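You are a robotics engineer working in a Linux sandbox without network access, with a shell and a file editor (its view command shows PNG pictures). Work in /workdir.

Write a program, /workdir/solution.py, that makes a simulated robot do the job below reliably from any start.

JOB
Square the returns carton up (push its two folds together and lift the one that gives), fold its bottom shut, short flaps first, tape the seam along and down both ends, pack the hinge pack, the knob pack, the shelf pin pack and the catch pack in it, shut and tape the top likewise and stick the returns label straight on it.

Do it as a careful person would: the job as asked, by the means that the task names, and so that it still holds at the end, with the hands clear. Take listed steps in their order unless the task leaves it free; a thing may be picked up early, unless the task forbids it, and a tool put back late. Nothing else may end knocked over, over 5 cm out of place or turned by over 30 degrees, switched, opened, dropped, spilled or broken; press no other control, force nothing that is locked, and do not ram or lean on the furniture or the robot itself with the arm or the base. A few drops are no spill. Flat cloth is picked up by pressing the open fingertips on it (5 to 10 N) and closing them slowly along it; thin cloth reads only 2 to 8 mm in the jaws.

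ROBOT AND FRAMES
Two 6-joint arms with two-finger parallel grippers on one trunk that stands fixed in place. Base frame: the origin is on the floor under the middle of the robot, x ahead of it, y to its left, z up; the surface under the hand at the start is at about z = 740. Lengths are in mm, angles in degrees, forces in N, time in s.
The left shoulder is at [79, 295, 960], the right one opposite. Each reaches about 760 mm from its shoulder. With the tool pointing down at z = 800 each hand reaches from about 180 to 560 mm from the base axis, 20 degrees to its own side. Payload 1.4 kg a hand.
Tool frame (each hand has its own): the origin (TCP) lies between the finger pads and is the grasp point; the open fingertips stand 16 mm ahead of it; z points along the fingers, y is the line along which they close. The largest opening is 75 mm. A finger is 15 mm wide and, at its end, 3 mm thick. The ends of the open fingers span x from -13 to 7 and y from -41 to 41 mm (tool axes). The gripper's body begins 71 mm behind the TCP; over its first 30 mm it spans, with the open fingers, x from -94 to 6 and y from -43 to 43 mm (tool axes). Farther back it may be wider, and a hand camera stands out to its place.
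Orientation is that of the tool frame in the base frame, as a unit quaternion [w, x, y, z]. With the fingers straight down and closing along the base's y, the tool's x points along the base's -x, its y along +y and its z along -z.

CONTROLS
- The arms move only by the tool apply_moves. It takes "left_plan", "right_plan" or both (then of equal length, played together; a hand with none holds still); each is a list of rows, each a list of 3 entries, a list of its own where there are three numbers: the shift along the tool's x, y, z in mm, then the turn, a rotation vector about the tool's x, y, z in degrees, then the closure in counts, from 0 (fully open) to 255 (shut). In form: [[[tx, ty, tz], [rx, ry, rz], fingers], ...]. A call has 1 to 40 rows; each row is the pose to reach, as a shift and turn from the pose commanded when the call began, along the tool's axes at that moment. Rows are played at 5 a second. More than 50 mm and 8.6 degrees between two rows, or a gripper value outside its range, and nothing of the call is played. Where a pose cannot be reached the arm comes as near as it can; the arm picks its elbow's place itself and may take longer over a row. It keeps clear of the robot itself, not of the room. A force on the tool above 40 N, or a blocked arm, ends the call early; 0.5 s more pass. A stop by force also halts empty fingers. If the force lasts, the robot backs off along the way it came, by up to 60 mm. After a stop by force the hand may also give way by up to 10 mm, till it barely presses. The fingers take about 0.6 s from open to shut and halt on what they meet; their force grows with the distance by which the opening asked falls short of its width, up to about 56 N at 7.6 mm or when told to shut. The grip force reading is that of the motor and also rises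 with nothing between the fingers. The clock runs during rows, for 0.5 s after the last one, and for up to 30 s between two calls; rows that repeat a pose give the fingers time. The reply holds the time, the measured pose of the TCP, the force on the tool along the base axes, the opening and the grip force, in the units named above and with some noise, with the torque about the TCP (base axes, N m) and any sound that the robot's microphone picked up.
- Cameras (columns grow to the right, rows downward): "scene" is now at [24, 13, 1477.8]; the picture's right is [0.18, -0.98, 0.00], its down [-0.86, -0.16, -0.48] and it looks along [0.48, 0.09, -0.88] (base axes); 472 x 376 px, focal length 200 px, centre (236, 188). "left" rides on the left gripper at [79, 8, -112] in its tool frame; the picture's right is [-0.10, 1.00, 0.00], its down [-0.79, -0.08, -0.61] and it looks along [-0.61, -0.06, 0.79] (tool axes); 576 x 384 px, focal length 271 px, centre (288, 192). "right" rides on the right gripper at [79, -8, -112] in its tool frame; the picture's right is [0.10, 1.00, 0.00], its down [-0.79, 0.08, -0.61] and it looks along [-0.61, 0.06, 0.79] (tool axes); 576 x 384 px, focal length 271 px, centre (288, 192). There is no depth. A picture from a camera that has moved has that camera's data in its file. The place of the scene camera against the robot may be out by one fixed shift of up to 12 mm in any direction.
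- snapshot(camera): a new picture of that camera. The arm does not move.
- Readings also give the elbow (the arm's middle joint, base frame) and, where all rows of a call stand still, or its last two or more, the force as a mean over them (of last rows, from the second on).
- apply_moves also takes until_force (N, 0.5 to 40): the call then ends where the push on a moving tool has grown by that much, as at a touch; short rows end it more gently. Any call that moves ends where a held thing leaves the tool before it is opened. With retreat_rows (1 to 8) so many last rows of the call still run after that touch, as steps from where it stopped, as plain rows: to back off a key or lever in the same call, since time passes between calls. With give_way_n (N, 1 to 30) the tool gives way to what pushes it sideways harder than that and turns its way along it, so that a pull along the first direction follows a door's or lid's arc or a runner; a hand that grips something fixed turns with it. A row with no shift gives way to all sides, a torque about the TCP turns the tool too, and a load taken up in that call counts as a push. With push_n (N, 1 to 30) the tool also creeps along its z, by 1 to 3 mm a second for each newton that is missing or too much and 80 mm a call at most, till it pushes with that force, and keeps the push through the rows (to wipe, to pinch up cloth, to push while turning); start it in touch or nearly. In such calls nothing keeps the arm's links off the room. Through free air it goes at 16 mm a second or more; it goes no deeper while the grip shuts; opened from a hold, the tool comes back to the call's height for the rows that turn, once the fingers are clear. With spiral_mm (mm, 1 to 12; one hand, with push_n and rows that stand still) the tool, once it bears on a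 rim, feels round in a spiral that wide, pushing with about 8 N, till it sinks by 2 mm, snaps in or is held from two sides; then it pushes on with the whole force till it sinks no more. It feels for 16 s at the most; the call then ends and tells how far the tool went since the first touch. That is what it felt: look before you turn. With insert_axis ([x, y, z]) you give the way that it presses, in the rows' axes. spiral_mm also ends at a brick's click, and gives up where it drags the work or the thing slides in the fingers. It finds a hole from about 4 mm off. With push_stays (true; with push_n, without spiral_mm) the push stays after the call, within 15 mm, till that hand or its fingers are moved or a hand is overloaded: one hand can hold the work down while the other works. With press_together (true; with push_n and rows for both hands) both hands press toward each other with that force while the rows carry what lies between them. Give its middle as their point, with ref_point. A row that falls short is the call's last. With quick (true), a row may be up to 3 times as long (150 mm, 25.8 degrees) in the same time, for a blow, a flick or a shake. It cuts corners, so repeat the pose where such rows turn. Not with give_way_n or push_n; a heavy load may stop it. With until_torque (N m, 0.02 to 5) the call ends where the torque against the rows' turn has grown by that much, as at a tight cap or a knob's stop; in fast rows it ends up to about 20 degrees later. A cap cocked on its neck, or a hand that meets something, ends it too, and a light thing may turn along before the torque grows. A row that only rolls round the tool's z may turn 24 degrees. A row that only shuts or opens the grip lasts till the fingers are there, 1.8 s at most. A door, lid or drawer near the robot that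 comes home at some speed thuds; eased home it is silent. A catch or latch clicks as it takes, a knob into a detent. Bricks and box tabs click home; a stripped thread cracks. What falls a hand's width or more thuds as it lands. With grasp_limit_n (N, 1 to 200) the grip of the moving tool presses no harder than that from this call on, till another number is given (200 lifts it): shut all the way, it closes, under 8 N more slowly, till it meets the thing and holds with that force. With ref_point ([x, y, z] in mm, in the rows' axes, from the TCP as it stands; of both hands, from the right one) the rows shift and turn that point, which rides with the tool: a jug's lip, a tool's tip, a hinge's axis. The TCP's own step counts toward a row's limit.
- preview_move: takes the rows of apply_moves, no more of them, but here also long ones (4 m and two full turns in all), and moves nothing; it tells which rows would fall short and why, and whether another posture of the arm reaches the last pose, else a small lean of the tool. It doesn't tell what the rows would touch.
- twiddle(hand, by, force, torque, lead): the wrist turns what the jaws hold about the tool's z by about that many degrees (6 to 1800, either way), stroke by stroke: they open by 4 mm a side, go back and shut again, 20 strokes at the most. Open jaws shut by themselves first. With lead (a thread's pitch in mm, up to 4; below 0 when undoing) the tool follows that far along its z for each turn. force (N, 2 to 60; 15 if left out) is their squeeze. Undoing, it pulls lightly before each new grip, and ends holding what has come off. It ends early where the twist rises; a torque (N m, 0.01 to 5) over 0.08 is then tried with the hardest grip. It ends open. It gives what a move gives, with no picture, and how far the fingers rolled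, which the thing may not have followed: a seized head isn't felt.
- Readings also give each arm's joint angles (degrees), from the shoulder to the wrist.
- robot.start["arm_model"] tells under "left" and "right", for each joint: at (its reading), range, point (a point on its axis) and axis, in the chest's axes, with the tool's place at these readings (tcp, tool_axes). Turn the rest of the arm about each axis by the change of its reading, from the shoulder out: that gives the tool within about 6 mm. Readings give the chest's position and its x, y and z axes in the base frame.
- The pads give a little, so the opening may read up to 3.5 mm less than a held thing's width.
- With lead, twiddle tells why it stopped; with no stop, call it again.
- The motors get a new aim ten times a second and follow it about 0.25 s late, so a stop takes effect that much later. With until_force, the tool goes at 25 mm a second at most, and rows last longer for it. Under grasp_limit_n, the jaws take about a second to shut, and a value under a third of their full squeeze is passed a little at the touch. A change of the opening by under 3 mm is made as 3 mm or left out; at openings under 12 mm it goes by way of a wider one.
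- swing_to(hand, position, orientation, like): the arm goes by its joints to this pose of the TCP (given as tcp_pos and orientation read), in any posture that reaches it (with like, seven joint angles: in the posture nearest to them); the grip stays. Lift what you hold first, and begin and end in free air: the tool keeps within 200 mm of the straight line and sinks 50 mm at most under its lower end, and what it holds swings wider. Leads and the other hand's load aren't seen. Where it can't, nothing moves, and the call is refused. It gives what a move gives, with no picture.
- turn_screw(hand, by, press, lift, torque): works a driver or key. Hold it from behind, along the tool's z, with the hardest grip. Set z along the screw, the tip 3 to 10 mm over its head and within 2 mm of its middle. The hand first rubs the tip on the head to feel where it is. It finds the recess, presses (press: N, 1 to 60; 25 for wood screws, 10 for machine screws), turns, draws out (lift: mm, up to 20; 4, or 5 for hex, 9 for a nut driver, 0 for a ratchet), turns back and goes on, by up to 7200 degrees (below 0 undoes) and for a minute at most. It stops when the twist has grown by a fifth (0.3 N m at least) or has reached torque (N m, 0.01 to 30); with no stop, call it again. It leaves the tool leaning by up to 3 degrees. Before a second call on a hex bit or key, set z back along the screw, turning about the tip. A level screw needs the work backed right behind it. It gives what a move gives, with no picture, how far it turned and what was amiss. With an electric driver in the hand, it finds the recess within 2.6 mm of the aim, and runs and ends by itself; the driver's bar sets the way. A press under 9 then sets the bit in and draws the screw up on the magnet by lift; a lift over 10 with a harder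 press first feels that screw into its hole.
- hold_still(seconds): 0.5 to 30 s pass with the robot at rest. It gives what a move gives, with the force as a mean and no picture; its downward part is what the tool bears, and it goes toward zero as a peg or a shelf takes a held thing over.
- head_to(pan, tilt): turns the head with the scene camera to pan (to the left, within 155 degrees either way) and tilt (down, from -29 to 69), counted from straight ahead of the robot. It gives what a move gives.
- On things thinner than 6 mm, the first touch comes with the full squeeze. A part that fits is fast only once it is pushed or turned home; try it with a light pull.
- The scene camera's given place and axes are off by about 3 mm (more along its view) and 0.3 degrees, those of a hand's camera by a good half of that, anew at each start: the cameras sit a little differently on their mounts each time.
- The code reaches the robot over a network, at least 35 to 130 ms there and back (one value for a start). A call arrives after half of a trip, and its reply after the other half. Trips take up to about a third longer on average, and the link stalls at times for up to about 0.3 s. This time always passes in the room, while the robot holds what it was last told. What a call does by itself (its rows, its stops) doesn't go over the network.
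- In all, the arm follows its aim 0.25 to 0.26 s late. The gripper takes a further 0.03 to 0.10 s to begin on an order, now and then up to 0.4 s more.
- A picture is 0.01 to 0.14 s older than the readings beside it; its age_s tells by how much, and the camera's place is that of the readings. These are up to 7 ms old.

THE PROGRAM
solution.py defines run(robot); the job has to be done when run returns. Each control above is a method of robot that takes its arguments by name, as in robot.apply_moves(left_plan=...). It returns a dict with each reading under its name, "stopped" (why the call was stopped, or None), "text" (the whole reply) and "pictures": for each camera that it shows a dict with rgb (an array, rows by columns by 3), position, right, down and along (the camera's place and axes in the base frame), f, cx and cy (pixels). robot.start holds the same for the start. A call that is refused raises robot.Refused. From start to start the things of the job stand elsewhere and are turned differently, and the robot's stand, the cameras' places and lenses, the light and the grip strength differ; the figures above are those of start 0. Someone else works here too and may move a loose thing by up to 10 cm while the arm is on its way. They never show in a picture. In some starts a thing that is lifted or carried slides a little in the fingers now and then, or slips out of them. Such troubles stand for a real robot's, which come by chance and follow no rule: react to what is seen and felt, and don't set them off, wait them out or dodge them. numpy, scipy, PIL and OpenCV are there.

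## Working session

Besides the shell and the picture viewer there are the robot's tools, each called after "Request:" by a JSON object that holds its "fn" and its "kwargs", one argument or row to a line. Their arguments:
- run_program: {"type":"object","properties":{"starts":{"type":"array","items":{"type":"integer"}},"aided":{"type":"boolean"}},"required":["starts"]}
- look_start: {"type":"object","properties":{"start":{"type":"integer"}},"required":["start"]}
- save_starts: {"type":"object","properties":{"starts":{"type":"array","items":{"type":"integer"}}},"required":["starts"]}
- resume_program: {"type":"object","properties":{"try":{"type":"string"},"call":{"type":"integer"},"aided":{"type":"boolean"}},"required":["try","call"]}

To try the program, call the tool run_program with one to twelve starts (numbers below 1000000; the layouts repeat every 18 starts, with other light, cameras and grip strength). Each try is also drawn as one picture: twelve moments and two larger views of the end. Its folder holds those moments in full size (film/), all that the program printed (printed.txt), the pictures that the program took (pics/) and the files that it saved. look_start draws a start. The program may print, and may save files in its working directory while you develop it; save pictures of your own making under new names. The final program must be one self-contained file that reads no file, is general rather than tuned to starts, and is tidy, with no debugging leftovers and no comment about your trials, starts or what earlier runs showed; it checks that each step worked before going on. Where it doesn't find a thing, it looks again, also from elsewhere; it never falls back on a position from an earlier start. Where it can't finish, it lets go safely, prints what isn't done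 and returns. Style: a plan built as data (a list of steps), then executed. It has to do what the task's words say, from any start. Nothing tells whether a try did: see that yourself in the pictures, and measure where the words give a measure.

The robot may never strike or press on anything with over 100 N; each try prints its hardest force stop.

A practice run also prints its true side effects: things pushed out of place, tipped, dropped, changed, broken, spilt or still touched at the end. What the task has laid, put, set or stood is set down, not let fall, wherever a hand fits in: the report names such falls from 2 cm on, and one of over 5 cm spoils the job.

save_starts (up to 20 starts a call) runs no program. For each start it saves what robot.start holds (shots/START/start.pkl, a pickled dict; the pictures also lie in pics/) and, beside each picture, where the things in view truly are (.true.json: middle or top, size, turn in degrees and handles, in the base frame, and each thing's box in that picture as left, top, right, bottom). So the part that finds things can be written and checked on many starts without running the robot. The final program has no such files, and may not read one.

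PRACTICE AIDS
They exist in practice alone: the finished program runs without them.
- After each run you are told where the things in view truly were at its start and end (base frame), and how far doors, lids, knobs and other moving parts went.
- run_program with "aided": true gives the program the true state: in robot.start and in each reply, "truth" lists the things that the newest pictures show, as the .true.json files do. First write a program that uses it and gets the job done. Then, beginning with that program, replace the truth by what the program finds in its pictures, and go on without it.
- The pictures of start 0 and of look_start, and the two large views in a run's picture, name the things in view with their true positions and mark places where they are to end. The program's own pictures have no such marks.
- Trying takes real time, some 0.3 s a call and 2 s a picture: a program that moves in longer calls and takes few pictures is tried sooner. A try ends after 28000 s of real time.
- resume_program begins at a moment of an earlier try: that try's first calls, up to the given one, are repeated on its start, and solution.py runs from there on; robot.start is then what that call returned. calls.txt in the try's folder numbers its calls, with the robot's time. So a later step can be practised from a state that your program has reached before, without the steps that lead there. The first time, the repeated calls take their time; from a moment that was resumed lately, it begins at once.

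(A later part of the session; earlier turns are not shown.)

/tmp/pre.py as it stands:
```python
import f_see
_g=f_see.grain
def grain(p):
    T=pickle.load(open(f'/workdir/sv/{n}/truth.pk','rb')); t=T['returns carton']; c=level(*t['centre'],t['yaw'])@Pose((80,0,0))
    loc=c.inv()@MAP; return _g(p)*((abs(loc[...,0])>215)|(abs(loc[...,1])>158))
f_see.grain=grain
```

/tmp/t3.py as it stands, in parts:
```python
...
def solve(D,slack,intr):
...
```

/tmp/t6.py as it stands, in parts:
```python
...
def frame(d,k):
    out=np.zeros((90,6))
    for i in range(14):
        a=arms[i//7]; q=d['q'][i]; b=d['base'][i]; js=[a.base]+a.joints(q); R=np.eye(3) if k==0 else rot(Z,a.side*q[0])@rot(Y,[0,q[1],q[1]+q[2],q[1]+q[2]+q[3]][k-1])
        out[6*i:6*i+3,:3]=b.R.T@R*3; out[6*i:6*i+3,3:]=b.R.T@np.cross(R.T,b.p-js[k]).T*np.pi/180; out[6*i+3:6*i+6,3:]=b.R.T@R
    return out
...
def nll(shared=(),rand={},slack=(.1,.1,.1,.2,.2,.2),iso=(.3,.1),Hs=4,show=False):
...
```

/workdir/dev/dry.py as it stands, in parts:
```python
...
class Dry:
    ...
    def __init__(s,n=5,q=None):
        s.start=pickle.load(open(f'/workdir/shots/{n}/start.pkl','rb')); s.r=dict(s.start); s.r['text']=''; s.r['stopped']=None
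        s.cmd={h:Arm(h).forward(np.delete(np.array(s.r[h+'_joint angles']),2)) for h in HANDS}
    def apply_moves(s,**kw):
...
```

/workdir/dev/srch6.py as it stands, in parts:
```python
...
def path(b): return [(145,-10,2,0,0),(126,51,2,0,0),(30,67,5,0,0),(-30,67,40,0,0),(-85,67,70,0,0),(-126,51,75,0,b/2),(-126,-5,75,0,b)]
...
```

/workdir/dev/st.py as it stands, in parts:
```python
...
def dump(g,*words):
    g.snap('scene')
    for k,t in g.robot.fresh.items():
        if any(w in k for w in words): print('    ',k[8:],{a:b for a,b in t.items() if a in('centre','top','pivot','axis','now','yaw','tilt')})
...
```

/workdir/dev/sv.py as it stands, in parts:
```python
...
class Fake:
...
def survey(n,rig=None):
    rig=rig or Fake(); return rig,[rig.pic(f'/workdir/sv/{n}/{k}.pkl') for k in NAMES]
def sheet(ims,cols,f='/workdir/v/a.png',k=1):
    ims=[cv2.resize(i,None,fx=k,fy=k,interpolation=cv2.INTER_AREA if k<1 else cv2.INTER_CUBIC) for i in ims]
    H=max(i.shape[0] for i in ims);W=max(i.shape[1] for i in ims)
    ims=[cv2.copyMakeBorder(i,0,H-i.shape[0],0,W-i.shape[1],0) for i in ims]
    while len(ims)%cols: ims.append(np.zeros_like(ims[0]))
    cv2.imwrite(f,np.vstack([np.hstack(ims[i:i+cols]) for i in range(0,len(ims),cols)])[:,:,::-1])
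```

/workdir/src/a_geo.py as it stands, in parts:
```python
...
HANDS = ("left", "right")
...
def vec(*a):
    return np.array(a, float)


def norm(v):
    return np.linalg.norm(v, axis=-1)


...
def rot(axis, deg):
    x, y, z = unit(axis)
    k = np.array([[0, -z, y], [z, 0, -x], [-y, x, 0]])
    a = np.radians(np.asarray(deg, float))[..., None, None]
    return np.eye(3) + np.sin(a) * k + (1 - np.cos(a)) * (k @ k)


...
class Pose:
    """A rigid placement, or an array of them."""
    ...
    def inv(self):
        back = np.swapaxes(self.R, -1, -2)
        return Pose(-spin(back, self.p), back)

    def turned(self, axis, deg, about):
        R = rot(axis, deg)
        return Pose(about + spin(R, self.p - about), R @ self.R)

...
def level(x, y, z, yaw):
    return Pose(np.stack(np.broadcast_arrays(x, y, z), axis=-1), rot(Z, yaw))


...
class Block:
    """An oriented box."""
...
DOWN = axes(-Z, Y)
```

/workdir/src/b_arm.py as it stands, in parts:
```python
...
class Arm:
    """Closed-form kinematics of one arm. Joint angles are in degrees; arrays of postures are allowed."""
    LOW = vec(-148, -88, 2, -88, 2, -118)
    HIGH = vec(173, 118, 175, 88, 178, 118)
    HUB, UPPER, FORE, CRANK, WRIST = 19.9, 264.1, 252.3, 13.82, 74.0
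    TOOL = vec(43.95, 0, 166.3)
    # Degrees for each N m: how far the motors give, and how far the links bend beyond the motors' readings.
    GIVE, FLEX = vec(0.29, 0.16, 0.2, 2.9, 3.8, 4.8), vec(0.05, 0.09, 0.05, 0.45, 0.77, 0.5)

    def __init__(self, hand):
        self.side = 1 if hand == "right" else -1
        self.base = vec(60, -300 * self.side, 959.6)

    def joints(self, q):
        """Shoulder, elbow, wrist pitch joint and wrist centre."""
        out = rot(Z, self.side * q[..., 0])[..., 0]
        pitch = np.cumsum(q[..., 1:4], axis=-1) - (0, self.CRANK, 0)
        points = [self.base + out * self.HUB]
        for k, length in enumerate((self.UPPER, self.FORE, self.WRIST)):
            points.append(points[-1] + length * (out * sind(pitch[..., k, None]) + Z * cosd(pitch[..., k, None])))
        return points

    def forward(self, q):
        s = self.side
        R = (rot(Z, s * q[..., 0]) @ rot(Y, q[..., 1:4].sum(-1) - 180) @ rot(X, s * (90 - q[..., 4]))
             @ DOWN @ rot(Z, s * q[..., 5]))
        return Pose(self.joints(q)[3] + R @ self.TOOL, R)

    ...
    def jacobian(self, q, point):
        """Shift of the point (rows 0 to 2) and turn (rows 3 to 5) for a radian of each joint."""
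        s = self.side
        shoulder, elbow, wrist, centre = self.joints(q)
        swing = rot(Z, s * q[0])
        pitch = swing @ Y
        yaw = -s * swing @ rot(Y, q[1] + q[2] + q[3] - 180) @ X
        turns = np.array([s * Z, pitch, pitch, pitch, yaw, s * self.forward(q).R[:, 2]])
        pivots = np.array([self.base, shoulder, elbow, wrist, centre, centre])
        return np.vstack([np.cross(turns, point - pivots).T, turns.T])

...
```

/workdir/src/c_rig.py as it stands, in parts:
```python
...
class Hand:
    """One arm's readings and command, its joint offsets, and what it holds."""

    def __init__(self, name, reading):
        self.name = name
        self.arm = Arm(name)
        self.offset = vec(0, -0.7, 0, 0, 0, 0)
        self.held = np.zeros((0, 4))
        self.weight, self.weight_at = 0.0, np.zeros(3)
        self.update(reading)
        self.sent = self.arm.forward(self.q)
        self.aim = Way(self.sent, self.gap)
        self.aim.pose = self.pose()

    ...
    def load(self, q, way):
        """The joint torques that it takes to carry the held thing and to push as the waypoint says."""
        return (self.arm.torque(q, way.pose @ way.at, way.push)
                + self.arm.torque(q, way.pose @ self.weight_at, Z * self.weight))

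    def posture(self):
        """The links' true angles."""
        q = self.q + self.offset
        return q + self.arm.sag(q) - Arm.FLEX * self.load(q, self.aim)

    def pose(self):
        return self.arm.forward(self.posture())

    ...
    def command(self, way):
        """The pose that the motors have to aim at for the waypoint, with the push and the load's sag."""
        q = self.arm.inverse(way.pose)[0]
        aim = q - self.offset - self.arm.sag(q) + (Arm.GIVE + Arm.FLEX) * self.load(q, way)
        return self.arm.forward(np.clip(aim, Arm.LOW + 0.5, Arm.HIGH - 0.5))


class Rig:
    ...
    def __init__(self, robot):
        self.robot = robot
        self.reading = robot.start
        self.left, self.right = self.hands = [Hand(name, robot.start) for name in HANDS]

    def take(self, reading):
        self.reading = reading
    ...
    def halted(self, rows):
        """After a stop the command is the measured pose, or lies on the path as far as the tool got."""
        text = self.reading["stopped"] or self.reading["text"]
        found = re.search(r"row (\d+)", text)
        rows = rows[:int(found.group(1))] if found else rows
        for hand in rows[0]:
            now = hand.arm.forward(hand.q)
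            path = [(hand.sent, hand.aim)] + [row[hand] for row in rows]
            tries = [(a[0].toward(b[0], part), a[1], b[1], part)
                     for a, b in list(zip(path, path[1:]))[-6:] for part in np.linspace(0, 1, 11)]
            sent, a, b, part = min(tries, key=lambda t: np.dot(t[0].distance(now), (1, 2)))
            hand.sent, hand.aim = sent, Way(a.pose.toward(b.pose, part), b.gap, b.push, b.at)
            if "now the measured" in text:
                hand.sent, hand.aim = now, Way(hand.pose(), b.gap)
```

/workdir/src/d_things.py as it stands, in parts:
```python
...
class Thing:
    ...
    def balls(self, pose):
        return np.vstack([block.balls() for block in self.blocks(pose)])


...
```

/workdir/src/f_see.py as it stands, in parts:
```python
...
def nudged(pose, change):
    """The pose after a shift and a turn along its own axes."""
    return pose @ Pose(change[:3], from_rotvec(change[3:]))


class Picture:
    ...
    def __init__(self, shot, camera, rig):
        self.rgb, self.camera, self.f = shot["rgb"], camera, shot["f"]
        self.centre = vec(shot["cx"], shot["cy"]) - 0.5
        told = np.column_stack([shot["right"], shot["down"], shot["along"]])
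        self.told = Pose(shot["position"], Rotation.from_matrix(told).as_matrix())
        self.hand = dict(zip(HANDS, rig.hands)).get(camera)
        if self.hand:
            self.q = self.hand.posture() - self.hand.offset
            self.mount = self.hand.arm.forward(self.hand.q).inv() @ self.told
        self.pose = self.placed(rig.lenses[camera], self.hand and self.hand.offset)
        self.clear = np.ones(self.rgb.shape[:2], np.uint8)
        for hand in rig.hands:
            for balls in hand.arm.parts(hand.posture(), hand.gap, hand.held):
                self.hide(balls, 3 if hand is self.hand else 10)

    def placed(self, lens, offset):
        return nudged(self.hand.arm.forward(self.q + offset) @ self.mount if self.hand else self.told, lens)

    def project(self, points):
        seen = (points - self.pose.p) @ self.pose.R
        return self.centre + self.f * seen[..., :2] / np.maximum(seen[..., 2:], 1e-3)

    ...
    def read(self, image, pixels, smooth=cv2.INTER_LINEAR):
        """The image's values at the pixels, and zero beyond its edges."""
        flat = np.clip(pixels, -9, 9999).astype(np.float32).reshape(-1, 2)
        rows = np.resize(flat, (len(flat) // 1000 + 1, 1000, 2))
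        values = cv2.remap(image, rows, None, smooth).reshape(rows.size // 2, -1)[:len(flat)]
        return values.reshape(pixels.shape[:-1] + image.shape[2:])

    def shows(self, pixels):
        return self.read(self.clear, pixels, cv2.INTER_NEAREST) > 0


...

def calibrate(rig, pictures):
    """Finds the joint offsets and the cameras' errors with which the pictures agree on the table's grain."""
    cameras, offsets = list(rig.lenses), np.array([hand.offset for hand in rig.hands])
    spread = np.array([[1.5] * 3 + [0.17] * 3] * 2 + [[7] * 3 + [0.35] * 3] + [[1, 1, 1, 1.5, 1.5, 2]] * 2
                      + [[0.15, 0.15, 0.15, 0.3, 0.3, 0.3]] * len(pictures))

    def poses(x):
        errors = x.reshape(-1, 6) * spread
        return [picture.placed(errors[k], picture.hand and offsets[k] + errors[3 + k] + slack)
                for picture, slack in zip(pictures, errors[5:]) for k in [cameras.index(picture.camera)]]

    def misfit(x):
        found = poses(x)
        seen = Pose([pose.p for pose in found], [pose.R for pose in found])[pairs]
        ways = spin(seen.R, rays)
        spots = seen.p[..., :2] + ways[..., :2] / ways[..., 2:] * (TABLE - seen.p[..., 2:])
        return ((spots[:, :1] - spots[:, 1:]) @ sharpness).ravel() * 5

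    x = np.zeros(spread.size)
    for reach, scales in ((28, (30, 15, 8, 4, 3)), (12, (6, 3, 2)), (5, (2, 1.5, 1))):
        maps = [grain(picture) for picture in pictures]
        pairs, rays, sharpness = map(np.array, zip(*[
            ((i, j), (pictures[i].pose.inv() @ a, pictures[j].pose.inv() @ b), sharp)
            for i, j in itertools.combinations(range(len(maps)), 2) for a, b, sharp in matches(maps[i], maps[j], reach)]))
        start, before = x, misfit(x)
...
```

```bash
cd /workdir; python3 - <<'E'
a=open('/tmp/t5.py').read().split("if __name__")[0]; b=open('/tmp/t6.py').read().split('\n',1)[1].split("if __name__")[0]
open('/workdir/dev/hyp.py','w').write(a+b)
E
cat > /tmp/t7.py <<'E'
import sys; sys.path.insert(0,'/workdir/dev')
from hyp import *
kw=dict(slack=(.05,.05,.05,.1,.1,.1),iso=(.2,.05))
print('base',nll(['fr0'],show=True,**kw))
for k in B:
    if k!='fr0': print(k,'shared %.0f'%nll(['fr0',k],**kw),end=' ')
    print(k,'rand',['%.0f'%nll(['fr0'],rand={k:s},**kw) for s in(.1,.3,.6)])
nll(['fr0','flex'],show=True,**kw)
E
OMP_NUM_THREADS=1 python3 /tmp/t7.py | cut -c1-200
```

```text
[[ 0.28  0.35 -0.88  0.08 -0.86  0.2 ]] [106, 65, 85, 70, 112, 114, 138, 92, 130, 65, 80, 173, 73, 123, 82, 213, 66, 108]
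base 2035.32474696948
flex shared 1648 flex rand ['1904', '1781', '1859']
sign shared 2056 sign rand ['2039', '2172', '2317']
dir shared 1772 dir rand ['1838', '2081', '2348']
gain shared 1615 gain rand ['1812', '1837', '2023']
sin shared 1591 sin rand ['1877', '1796', '1925']
cos shared 1734 cos rand ['1875', '1811', '1936']
sin2 shared 1607 sin2 rand ['1738', '1825', '2040']
cos2 shared 1704 cos2 rand ['1886', '1947', '2156']
fr0 rand ['1867', '1700', '1666']
fr1 shared 1951 fr1 rand ['2008', '1976', '1996']
fr2 shared 2016 fr2 rand ['1991', '1981', '2069']
fr3 shared 1982 fr3 rand ['2014', '2050', '2131']
fr4 shared 2033 fr4 rand ['2032', '2068', '2155']
[[ 0.01  0.41 -0.33  0.1  -0.89  0.12]
 [ 0.   -0.55  0.13  0.04  0.03  0.09]] [76, 46, 50, 60, 76, 72, 97, 65, 81, 56, 89, 145, 59, 112, 74, 189, 44, 84]
```

```bash
cd /workdir; cat > /tmp/t7.py <<'E'
import sys; sys.path.insert(0,'/workdir/dev')
import hyp
from hyp import *
kw=dict(slack=(.03,.03,.03,.06,.06,.06),iso=(.15,.03))
R={'fr0':vec(.5,.5,.5,.5,.5,.01)}
print('base',nll(['fr0','flex'],R,show=True,**kw))
for k in B:
    if k not in('fr0','flex'): print(k,'shared %.0f'%nll(['fr0','flex',k],R,**kw),end=' ')
    if k!='fr0': print(k,'rand',['%.0f'%nll(['fr0','flex'],{**R,k:s},**kw) for s in(.05,.15,.4)])
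for j in range(5):
    o=[]
    for s in(.01,.2,.5,1,2):
        r=R['fr0'].copy(); r[j]=s; o.append(int(nll(['fr0','flex'],{'fr0':r},**kw)))
    print(j,o)
# per-start estimates
sh=['fr0','flex']
for k,d in enumerate(D):
    A=np.hstack([d['A']*sp,per(B['fr0'][k]*vec(1,1,1,1,1,.01))]); C=d['C']*4+np.diag(np.tile([.3**2]*3+[.07**2]*3,15)); Ci=np.linalg.inv(C)
    y=np.linalg.solve(A.T@Ci@A+np.eye(42),A.T@Ci@(d['x']-B['flex'][k]@vec(0,-.55,0,0,0,0))); print(k,y[30:35]*(3,3,3,1,1),y[36:41]*(3,3,3,1,1),y[12:18]*sp[12:18])
E
OMP_NUM_THREADS=1 python3 /tmp/t7.py | cut -c1-200
```

```text
[[ 0.03  0.53 -0.34  0.08 -0.94  0.08]
 [ 0.   -0.48  0.17  0.05  0.06  0.12]] [58, 57, 37, 54, 76, 66, 120, 70, 55, 60, 99, 140, 60, 66, 97, 166, 54, 82]
base 1518.4968441288584
flex rand ['1524', '1566', '1709']
sign shared 1459 sign rand ['1527', '1600', '1763']
dir shared 1399 dir rand ['1504', '1691', '2041']
gain shared 1402 gain rand ['1495', '1580', '1817']
sin shared 1442 sin rand ['1493', '1530', '1716']
cos shared 1426 cos rand ['1512', '1533', '1678']
sin2 shared 1431 sin2 rand ['1493', '1575', '1825']
cos2 shared 1492 cos2 rand ['1505', '1581', '1834']
fr1 shared 1501 fr1 rand ['1516', '1519', '1580']
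fr2 shared 1509 fr2 rand ['1512', '1528', '1640']
fr3 shared 1532 fr3 rand ['1494', '1469', '1561']
fr4 shared 1529 fr4 rand ['1516', '1535', '1626']
0 [1599, 1581, 1518, 1435, 1389]
1 [1653, 1576, 1518, 1516, 1536]
2 [1522, 1520, 1518, 1530, 1562]
3 [1504, 1474, 1518, 1563, 1611]
4 [1625, 1512, 1518, 1555, 1600]
0 [-2.5  -2.9   0.74  0.04 -1.31] [ 0.35  2.02 -0.58  0.15 -0.82] [ -6.96 -11.97   2.9   -0.17  -0.21   0.33]
1 [-2.05  0.46 -0.84  0.02 -0.78] [ 1.09  0.55  0.18  0.07 -0.62] [ 4.91 -6.92  1.34  0.2  -0.01  0.29]
2 [-0.19  0.83 -2.32 -0.07 -0.27] [ 1.29  0.68 -1.86 -0.02 -0.78] [ 9.48  3.15 -3.35  0.03 -0.02  0.13]
3 [-1.15 -0.44 -0.05  0.07 -1.58] [ 0.74  1.25 -0.65 -0.08 -1.31] [ 4.39 -1.42  5.57 -0.04 -0.04  0.14]
4 [ 3.23 -2.4  -2.77  0.34 -1.08] [-2.53  1.81 -2.26  0.16 -1.04] [-3.42  0.53 -5.8  -0.36 -0.4  -0.26]
5 [-2.42 -1.61  1.3  -0.09 -0.73] [ 1.34  2.2  -0.07  0.18 -1.02] [ 2.61 -7.04  1.61 -0.17  0.12  0.24]
6 [ 0.27 -0.55 -1.96  0.02 -0.88] [ 0.47  2.06 -4.57  0.4  -0.82] [ 8.78 -1.83 -7.68 -0.26  0.29  0.02]
7 [-2.93  1.07 -0.13  0.17 -0.58] [ 3.17  0.23 -2.5   0.13 -1.  ] [ 7.76 -2.47 -4.15  0.11  0.47  0.46]
8 [ 3.78 -1.12 -1.75  0.09 -0.42] [-2.92  2.59 -1.39  0.09 -1.2 ] [ 7.99  0.46 -3.55  0.08 -0.03 -0.45]
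9 [-3.56 -0.61  0.45  0.12 -1.17] [ 2.87 -0.83 -2.39 -0.06 -0.72] [-8.06 -3.19 -0.3   0.15  0.18  0.26]
10 [-2.53  2.76  2.18  0.22 -0.78] [ 2.42 -2.69 -0.89  0.06 -0.79] [ 0.07 -3.8  -5.08  0.07  0.03  0.39]
11 [ 6.83  0.49 -0.78 -0.14 -0.82] [-7.17  1.02  1.22  0.27 -0.5 ] [ 5.7  -6.21 -2.51 -0.06 -0.41 -0.85]
12 [ 5.12  0.99 -2.78  0.19 -0.98] [-3.82 -1.23 -0.87  0.16 -0.95] [-1.74  4.29 -5.75  0.22 -0.06 -0.57]
13 [-3.44  1.12  0.63  0.18  0.15] [ 3.59 -1.97 -1.3  -0.07 -0.8 ] [-4.27 -0.87 -5.14 -0.11  0.04  0.35]
14 [ 0.74  2.    2.59  0.15 -0.96] [ 1.31 -1.69 -1.95  0.21 -1.17] [  2.94   5.04 -12.97   0.01   0.07  -0.03]
15 [10.91  0.84 -3.84  0.02 -0.94] [-11.29   0.41   2.01   0.17  -1.1 ] [ 3.57 -6.29 -2.16  0.01 -0.85 -1.28]
16 [-0.62  0.25 -1.14  0.14 -1.22] [-0.15 -0.46 -1.05  0.14 -1.14] [-2.39 -5.93 -0.29 -0.23 -0.24  0.27]
17 [-4.82 -2.29  1.95  0.11 -1.05] [ 5.97  2.08 -1.22  0.1  -0.74] [  1.12   1.72 -10.64  -0.1    0.03   0.64]
```

```bash
cd /workdir; python3 - <<'E'
s=open('/workdir/dev/hyp.py').read()
s=s.replace("for name,s in rand.items(): b=per(B[name][k]*s); C+=b@b.T","for name,s in rand.items(): b=(B[name][k]*s if name=='trunk' else per(B[name][k]*s)); C+=b@b.T")
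s+='''
def trunk(d):
    out=np.zeros((90,6))
    for i in range(14):
        b=d['base'][i]; out[6*i:6*i+3,:3]=b.R.T; out[6*i:6*i+3,3:]=b.R.T@np.cross(np.eye(3),b.p-(0,0,960)).T*np.pi/180; out[6*i+3:6*i+6,3:]=b.R.T
    return out
B['trunk']=[trunk(d) for d in D]
'''
open('/workdir/dev/hyp.py','w').write(s)
E
cat > /tmp/t7.py <<'E'
import sys; sys.path.insert(0,'/workdir/dev')
import hyp
from hyp import *
kw=dict(slack=(.03,.03,.03,.06,.06,.06),iso=(.15,.03))
R={'trunk':vec(.1,.1,1,.1,.3,1)}; S=['trunk','flex']
print('base',nll(S,R,show=True,**kw))
for k in B:
    if k not in S: print(k,'shared %.0f'%nll(S+[k],R,**kw),end=' ')
    if k!='trunk': print(k,'rand',['%.0f'%nll(S,{**R,k:s},**kw) for s in(.05,.15,.4)])
for j in range(2,6):
    o=[]
    for s in(.01,.1,.2,.5,1,2):
        r=R['trunk'].copy(); r[j]=s; o.append(int(nll(S,{'trunk':r},**kw)))
    print(j,o)
for k in ('dir','gain','sign'): print(nll(S+[k],R,show=True,**kw))
print(nll(S+['dir','gain','sign'],R,show=True,**kw))
E
OMP_NUM_THREADS=1 python3 /tmp/t7.py | cut -c1-200
```

```text
[[ 0.1   0.74 -1.34  0.11 -0.91 -0.04]
 [ 0.   -0.61  0.1   0.06  0.02  0.09]] [104, 64, 52, 63, 97, 116, 151, 71, 109, 83, 138, 152, 59, 110, 118, 140, 58, 96]
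base 1701.0791691010625
flex rand ['1669', '1630', '1724']
sign shared 1610 sign rand ['1671', '1708', '1862']
dir shared 1582 dir rand ['1580', '1703', '2038']
gain shared 1543 gain rand ['1589', '1586', '1783']
sin shared 1588 sin rand ['1632', '1593', '1736']
cos shared 1589 cos rand ['1636', '1569', '1672']
sin2 shared 1552 sin2 rand ['1559', '1565', '1799']
cos2 shared 1636 cos2 rand ['1626', '1622', '1843']
fr0 shared 1706 fr0 rand ['1625', '1481', '1428']
fr1 shared 1670 fr1 rand ['1686', '1646', '1636']
fr2 shared 1636 fr2 rand ['1658', '1583', '1607']
fr3 shared 1719 fr3 rand ['1670', '1639', '1708']
fr4 shared 1702 fr4 rand ['1689', '1682', '1735']
2 [1704, 1704, 1704, 1702, 1701, 1705]
3 [1733, 1701, 1706, 1731, 1754, 1777]
4 [1774, 1715, 1698, 1711, 1732, 1755]
5 [1860, 1843, 1806, 1727, 1701, 1707]
[[ 0.03  0.73 -1.33  0.11 -0.89 -0.1 ]
 [ 0.   -0.51  0.14  0.   -0.03 -0.13]
 [-0.02 -0.05  0.02 -0.07 -0.05 -0.1 ]] [91, 55, 48, 52, 79, 100, 128, 64, 103, 69, 138, 145, 61, 92, 109, 136, 53, 84]
1581.9810173990822
[[-0.01  0.61 -0.96  0.12 -0.88 -0.13]
 [ 0.   -0.01 -0.1   0.27  0.69  0.11]
 [-0.06 -0.23  0.26  0.33  0.59  0.02]] [80, 55, 53, 52, 70, 91, 129, 72, 88, 88, 139, 149, 60, 100, 105, 126, 42, 86]
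1543.1512386342847
[[-0.03  0.58 -0.75  0.09 -0.94 -0.02]
 [ 0.   -0.7   0.18 -0.09  0.3  -0.39]
 [ 0.    1.2   0.11  0.11 -0.18  0.23]] [96, 59, 51, 55, 83, 107, 137, 70, 101, 82, 133, 152, 54, 99, 109, 132, 51, 93]
1609.7624606288543
[[-0.02  0.54 -0.7   0.08 -0.9  -0.16]
 [ 0.   -0.68  0.23 -0.1   0.6   0.74]
 [ 0.02 -0.06  0.   -0.04 -0.03 -0.1 ]
 [-0.09  0.32  0.17  0.09  0.52  0.03]
 [ 0.    1.16 -0.15  0.12 -0.   -0.38]] [76, 46, 46, 45, 62, 83, 118, 61, 87, 76, 133, 139, 55, 79, 91, 124, 36, 82]
1480.5114752761556
```

```bash
cd /workdir; python3 - <<'E'
s=open('/workdir/src/b_arm.py').read()
def rep(a,b):
    global s
    assert a in s,a
    s=s.replace(a,b)
rep("vec(0.05, 0.09, 0.05, 0.45, 0.77, 0.5)","vec(0.05, 0.04, 0.07, 0.5, 0.8, 0.8)")
rep("self.base = vec(60, -300 * self.side, 959.6)","self.base = Pose((60, -300 * self.side, 959.6))")
rep("points = [self.base + out * self.HUB]","points = [out * self.HUB]")
rep("        return points\n\n    def forward","        return [self.base @ point for point in points]\n\n    def forward")
rep("R = (rot(Z, s * q[..., 0]) @ rot(Y, q[..., 1:4].sum(-1) - 180) @ rot(X, s * (90 - q[..., 4]))\n             @ DOWN @ rot(Z, s * q[..., 5]))",
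    "R = (self.base.R @ rot(Z, s * q[..., 0]) @ rot(Y, q[..., 1:4].sum(-1) - 180) @ rot(X, s * (90 - q[..., 4]))\n             @ DOWN @ rot(Z, s * q[..., 5]))")
rep("        s = self.side\n        w = pose.p - pose.R @ self.TOOL - self.base\n","        s, pose = self.side, self.base.inv() @ pose\n        w = pose.p - pose.R @ self.TOOL\n")
rep("pivots = np.array([self.base, ","pivots = np.array([self.base.p, ")
open('/workdir/src/b_arm.py','w').write(s)
s=open('/workdir/src/c_rig.py').read()
rep('''    """One arm's readings and command, its joint offsets, and what it holds."""''','''    """One arm's readings and command, and what it holds. arm is the true one, nominal is what the readings assume."""''')
rep("        self.arm = Arm(name)\n        self.offset = vec(0, -0.7, 0, 0, 0, 0)\n","        self.arm, self.nominal = Arm(name), Arm(name)\n        self.arm.base = self.nominal.base.turned(Y, -0.9, vec(0, 0, 960)) - 1.2 * Z\n        self.offset = np.zeros(6)\n")
rep("self.sent = self.arm.forward(self.q)","self.sent = self.nominal.forward(self.q)")
rep("return self.arm.forward(np.clip(aim,","return self.nominal.forward(np.clip(aim,")
rep("now = hand.arm.forward(hand.q)","now = hand.nominal.forward(hand.q)")
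rep("        self.left, self.right = self.hands = [Hand(name, robot.start) for name in HANDS]\n","        self.left, self.right = self.hands = [Hand(name, robot.start) for name in HANDS]\n        self.lenses = {camera: np.zeros(6) for camera in HANDS + (\"scene\",)}\n")
open('/workdir/src/c_rig.py','w').write(s)
s=open('/workdir/src/f_see.py').read()
rep('''            self.q = self.hand.posture() - self.hand.offset
            self.mount = self.hand.arm.forward(self.hand.q).inv() @ self.told
        self.pose = self.placed(rig.lenses[camera], self.hand and self.hand.offset)
''','''            self.q = self.hand.posture() - self.hand.offset
            self.mount = self.hand.nominal.forward(self.hand.q).inv() @ self.told
        self.pose = nudged(self.hand.pose() @ self.mount if self.hand else self.told, rig.lenses[camera])
''')
a=s.index("    def placed(self, lens"); b=s.index("    def project(self"); s=s[:a]+s[b:]
a=s.index("def calibrate(rig"); b=s.index("    def misfit(x):")
s=s[:a]+'''def calibrate(rig, pictures):
    """Finds the errors of the trunk, arms and cameras with which the pictures agree on the table's grain."""
    bases = [hand.arm.base for hand in rig.hands]
    lens, base, joints = [1.5] * 3 + [0.17] * 3, [1] * 3 + [0.2] * 3, [1, 1, 1, 1.5, 1.5, 2]
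    spread = np.array([[0, 0, 1, 0.1, 0.2, 1.2], [7] * 3 + [0.35] * 3] + [lens, base, joints] * 2
                      + [[0.05, 0.08, 0.06, 0.12, 0.12, 0.15]] * len(pictures))

    def poses(x):
        """Sets the errors in the rig, and returns where the cameras were by them."""
        trunk, rig.lenses["scene"], *errors = x.reshape(-1, 6) * spread
        for k, hand in enumerate(rig.hands):
            rig.lenses[hand.name], shift, hand.offset = errors[3 * k:3 * k + 3]
            hand.arm.base = nudged(Pose(960 * Z), trunk) @ nudged(bases[k] - 960 * Z, shift)
        return [nudged(p.hand.arm.forward(p.q + p.hand.offset + play) @ p.mount if p.hand else p.told,
                       rig.lenses[p.camera]) for p, play in zip(pictures, errors[6:])]

'''+s[b:]
a=s.index("    errors = x.reshape(-1, 6) * spread\n    rig.lenses")
s=s[:a]+'''    for hand in rig.hands:
        hand.aim.pose = hand.pose()
    return x.reshape(-1,6), off, pairs
'''
open('/workdir/src/f_see.py','w').write(s)
E
sed -i 's/s.cmd={h:Arm(h).forward/s.cmd={h:Arm(h).forward/' dr
cat > /tmp/t.py <<'E'
import sys; sys.path.insert(0,'/workdir/dev')
from sv import *
exec(open("/tmp/pre.py").read())
for n in map(int,sys.argv[1:]):
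    rig,P=survey(n); t=time.time(); x,r,pairs=calibrate(rig,P)
    ok=r<1.5; print(n,'t %.0f'%(time.time()-t),len(pairs),ok.sum(),np.bincount(pairs[ok].ravel(),minlength=15).min(),'slack %.2f'%x[8:-1].std(),'res %.2f'%np.median(r),'trunk',x[0,2:],'max',abs(x[1:8]).max(1),flush=True)
    pickle.dump(([(h.offset,h.arm.base) for h in rig.hands],rig.lenses,[p.pose for p in P]),open(f'/workdir/sv/{n}/cal.pk','wb'))
    if n in(16,3):
        d=pickle.load(open(f'/workdir/runs/081_start{n}/cal.pk','rb'))
        for h in rig.hands:
            rr=[x for x in d if x['hand']==h.name and x['t']]; Q=[]
            for x in rr: h.q=x['q']; Q.append(h.pose())
            Q=Pose([q.p for q in Q],[q.R for q in Q]); c=np.array([x['t']['centre'] for x in rr])
            o=optimize.least_squares(lambda y:(Q@y-c).ravel(),np.zeros(3)); e=o.fun.reshape(-1,3); print('   ',h.name,o.x,'mean',e.mean(0),'std',e.std(0))
            o=optimize.least_squares(lambda y:(level(y[3],y[4],0,y[5])@(Q@y[:3])-c).ravel(),np.zeros(6)); e=o.fun.reshape(-1,3); print('   ',h.name,o.x,'mean',e.mean(0),'std',e.std(0))
E
export OMP_NUM_THREADS=1; python3 /tmp/t.py 0 1 2 3 4 5 6 7 8 > /tmp/o1 & python3 /tmp/t.py 9 10 11 12 13 14 15 16 17 >/tmp/o2; wait; cat /tmp/o1 /tmp/o2
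```

```text
0 t 9 1235 1142 65 slack 0.42 res 0.56 trunk [-0.07  0.15 -0.46  0.28] max [1.91 0.97 1.78 1.38 1.02 1.67 0.99]
1 t 9 1333 1216 25 slack 0.45 res 0.57 trunk [-0.29  0.03  0.63  0.44] max [0.99 1.29 0.25 1.17 1.02 0.7  1.41]
2 t 11 1216 1145 16 slack 0.33 res 0.55 trunk [-0.8  -0.32  1.01  0.18] max [1.31 1.16 1.22 0.96 0.94 0.38 1.25]
3 t 10 980 902 2 slack 0.40 res 0.57 trunk [-0.29  0.01 -1.47  0.18] max [0.76 0.91 1.22 1.27 1.05 0.43 1.12]
    left [-2.49  0.42 19.61] mean [-0.36 -0.49 -0.86] std [1.72 2.33 2.29]
    left [-2.42  0.11 19.59  0.67 -0.55  0.17] mean [-0.   -0.   -0.83] std [1.55 2.39 2.29]
    right [ 4.03  0.15 20.29] mean [-1.35 -1.9  -1.09] std [4.47 4.08 5.61]
    right [ 4.65 -0.79 19.54 -0.5  -2.2   0.68] mean [-0.   -0.   -0.87] std [4.08 4.2  5.32]
4 t 11 1067 1013 44 slack 0.44 res 0.53 trunk [-0.63  0.16 -0.57 -0.71] max [1.08 0.73 1.44 1.81 1.01 1.36 1.49]
5 t 11 1493 1399 1 slack 0.41 res 0.47 trunk [-0.25  0.11 -0.06  0.42] max [0.99 1.55 1.41 1.83 1.23 1.48 1.34]
6 t 11 1091 1027 52 slack 0.66 res 0.53 trunk [-1.3   0.51  0.12  0.2 ] max [1.26 0.53 0.85 1.07 2.6  1.29 2.48]
7 t 11 1451 1284 34 slack 0.37 res 0.66 trunk [-0.41  0.46  0.27  0.88] max [0.93 1.1  0.82 1.21 3.66 0.64 1.51]
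8 t 11 1396 1248 68 slack 0.36 res 0.61 trunk [-0.66 -0.05  0.05 -0.77] max [1.41 1.97 1.21 1.67 0.5  1.3  1.64]
9 t 10 1211 1170 37 slack 0.40 res 0.46 trunk [-0.49  0.46 -0.07  0.63] max [1.34 1.94 0.9  1.26 0.95 0.72 1.33]
10 t 9 1208 1136 14 slack 0.56 res 0.55 trunk [0.01 0.5  0.25 0.62] max [0.36 1.13 1.38 2.98 1.53 1.42 1.52]
11 t 11 1694 1618 40 slack 0.61 res 0.52 trunk [ 0.18  0.28  0.77 -1.75] max [1.26 1.44 0.52 1.65 1.38 1.52 2.42]
12 t 10 1025 949 7 slack 0.36 res 0.56 trunk [-0.6   0.43 -0.18 -1.04] max [0.71 0.91 0.73 1.92 1.14 0.78 1.43]
13 t 12 1723 1567 49 slack 0.46 res 0.58 trunk [-0.44 -0.18  1.38  0.71] max [0.8  0.59 2.02 2.03 0.41 0.99 1.57]
14 t 11 1023 953 23 slack 0.55 res 0.54 trunk [-0.46  0.72 -0.42 -0.05] max [1.48 0.59 1.13 1.65 0.7  1.13 1.48]
15 t 11 1386 1300 74 slack 0.44 res 0.56 trunk [-0.25 -0.28 -0.22 -2.7 ] max [1.07 0.66 1.1  3.03 2.58 1.03 3.17]
16 t 12 1477 1346 76 slack 0.38 res 0.60 trunk [-0.42  0.26 -0.68  0.14] max [1.   1.31 0.45 1.05 1.03 0.6  1.39]
    left [-3.78 -0.04  9.76] mean [ 0.88 -0.7  -0.21] std [1.08 1.15 0.73]
    left [-4.36  0.06 10.36 -1.64  2.49 -0.24] mean [-0.    0.   -0.52] std [0.79 0.9  0.61]
    right [-0.5   0.5  11.59] mean [-0.29 -1.57 -0.09] std [0.9 0.8 0.7]
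    right [-0.1   0.18 11.36  0.98  2.97 -0.2 ] mean [-0.   -0.   -0.06] std [0.7  0.69 0.59]
17 t 11 1219 1093 67 slack 0.41 res 0.67 trunk [ 0.13  0.22 -0.12  1.13] max [1.72 0.91 1.25 2.24 1.05 1.21 2.03]
```

```bash
cd /workdir; cat >> dev/sv.py <<'E'
def calibrated(n):
    rig=Fake(); arms,rig.lenses,poses=pickle.load(open(f'/workdir/sv/{n}/cal.pk','rb'))
    for h,(o,b) in zip(rig.hands,arms): h.offset,h.arm.base=o,b
    rig,P=survey(n,rig); T=pickle.load(open(f'/workdir/sv/{n}/truth.pk','rb'))
    for p,q in zip(P,poses): p.pose=q
    return rig,P,T
def tp(t): return level(*t['centre'],t['yaw'])
def rect(p,frame,xr,yr,k=2,g=20):
    """view of the plane z=0 of the frame; x right, y up"""
    xs,ys=np.meshgrid(np.arange(xr[0],xr[1],1/k),np.arange(yr[1],yr[0],-1/k)); im=p.read(p.rgb,p.project(frame@np.stack([xs,ys,0*xs],-1)),cv2.INTER_CUBIC).copy()
    m=((np.round(xs*k)%(g*k)==0)&(np.round(ys*k)%(g*k/4)==0))|((np.round(ys*k)%(g*k)==0)&(np.round(xs*k)%(g*k/4)==0)); im[m]=(0,255,255); im[(abs(xs)<1.1)&(abs(ys)<1.1)]=(255,0,255)
    return im
def best_views(P,pts,n=3):
    s=[p.shows(p.project(pts)).mean()*p.f/norm(p.pose.p-pts.mean(0))*(p.pose.p[2]-pts.mean(0)[2])/norm(p.pose.p-pts.mean(0)) *(p.shows(p.project(pts)).mean()>.85) for p in P]
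    return [P[i] for i in np.argsort(s)[::-1][:n]]
E
cat > /tmp/t.py <<'E'
import sys; sys.path.insert(0,'/workdir/dev')
from sv import *
ims=[]
for n,zs in ((16,(29,17)),(11,(29,17)),(9,(29,0))):
    rig,P,T=calibrated(n); G=tp(T['red tape gun']); v=best_views(P,G@Block(Pose(),(300,120,40)).balls()[:,:3],2)
    for p,z in zip(v,zs): ims.append(rect(p,G+Z*z,(-180,180),(-100,100),2.4)); print(G.inv()@p.pose.p)
sheet(ims,2)
E
python3 /tmp/t.py; cat dev/gunm.py
```

```text
[-223.23  299.68  224.52]
[-231.2   487.47  236.49]
[-313.77   54.66  351.3 ]
[-173.4   318.05  237.83]
[-72.72 304.23 220.96]
[-277.21  569.31  709.6 ]
import sys,pickle
from lib1 import *
Ps={P['name'].strip('/'):P for P in pickle.load(open('../runs/006_start5/ba.pk','rb'))}
O=V(398,-488,740)-V(3.5,-3,0); u=rot(Z,-16)@X; v=np.cross(Z,u); S=3
def ortho(P,z):
    a,b=np.meshgrid(np.arange(-170,170,1/S),np.arange(80,-80,-1/S))
    G=O+a[...,None]*u+b[...,None]*v+Z*z; q=(G-P['tC'])@P['tR']
    o=cv2.remap(P['rgb'],(P['f']*q[...,0]/q[...,2]+P['cx']-.5).astype('f4'),(P['f']*q[...,1]/q[...,2]+P['cy']-.5).astype('f4'),cv2.INTER_CUBIC)[:,:,::-1].copy()
    for k in range(-160,170,20):
        for m in range(-60,80,20): cv2.circle(o,((k+170)*S,(80-m)*S),1,(255,255,0),-1)
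        cv2.putText(o,str(k),((k+170)*S-10,12),0,.35,(0,0,0))
    for m in range(-60,80,20): cv2.putText(o,str(m),(0,(80-m)*S+4),0,.35,(0,0,0))
    cv2.putText(o,P['name']+' z%d'%z,(30,40),0,.5,(255,0,0))
    return o
cv2.imwrite('../v/a.png',np.vstack([ortho(Ps['right24'],53),ortho(Ps['right22'],53),ortho(Ps['right17'],44)]))
```

View /workdir/v/a.png

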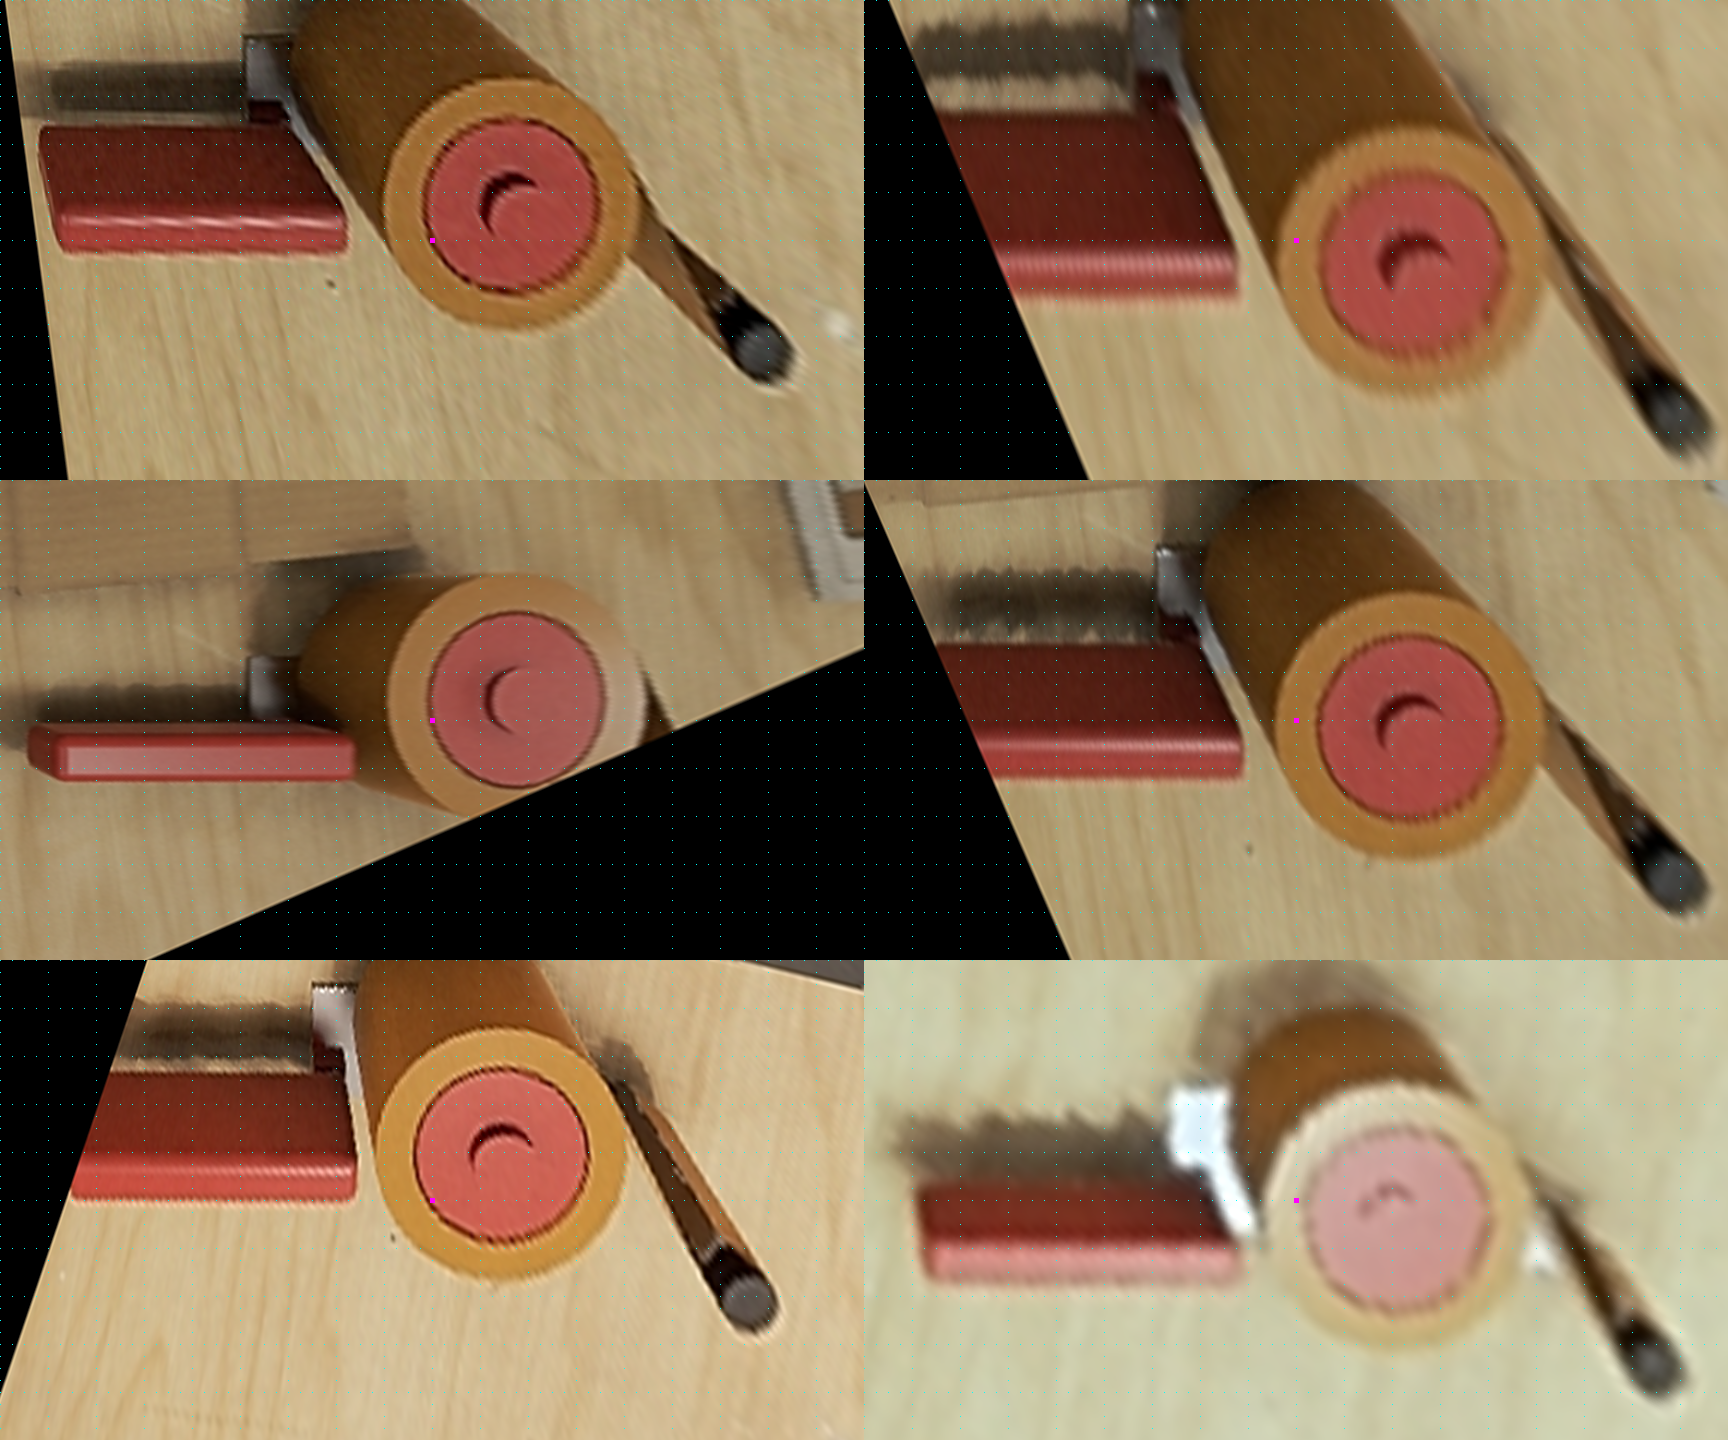

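```bash
cd /workdir; cat > /tmp/t.py <<'E'
import sys; sys.path.insert(0,'/workdir/dev')
from sv import *
ims=[]
for n in (16,5,0):
    rig,P,T=calibrated(n); G=tp(T['label feeder']); v=best_views(P,G@Block(Pose(),(120,160,76)).balls()[:,:3],2)
    for p in v: ims.append(rect(p,G+Z*38,(-100,100),(-120,100),2.4)); print(G.inv()@p.pose.p)
sheet(ims,3,k=.9)
ims=[]
for n in (16,11,9):
    rig,P,T=calibrated(n); G=tp(T['carton leaflet']); p=P[14]
    im=cv2.resize(p.rgb,None,fx=3,fy=3,interpolation=cv2.INTER_CUBIC)
    for c in p.project(G@Block(Pose(),T['carton leaflet']['size']).balls(1000)[:,:3]): cv2.circle(im,tuple(int(v*3+1.5) for v in c),3,(255,0,0),-1)
    ims.append(im[50:600,500:1000]); ims.append(cv2.resize(P[8].rgb,None,fx=1.2,fy=1.2))
sheet(ims[::2]+ims[1::2],3,'v/b.png',.8)
E
python3 /tmp/t.py
```

```text
[ -70.41 -304.23  313.18]
[ -69.95 -318.16  335.09]
[ -17.28 -390.57  336.58]
[ -14.78 -378.27  315.04]
[ -37.85 -294.86  328.29]
[ -35.55 -283.03  309.24]
```

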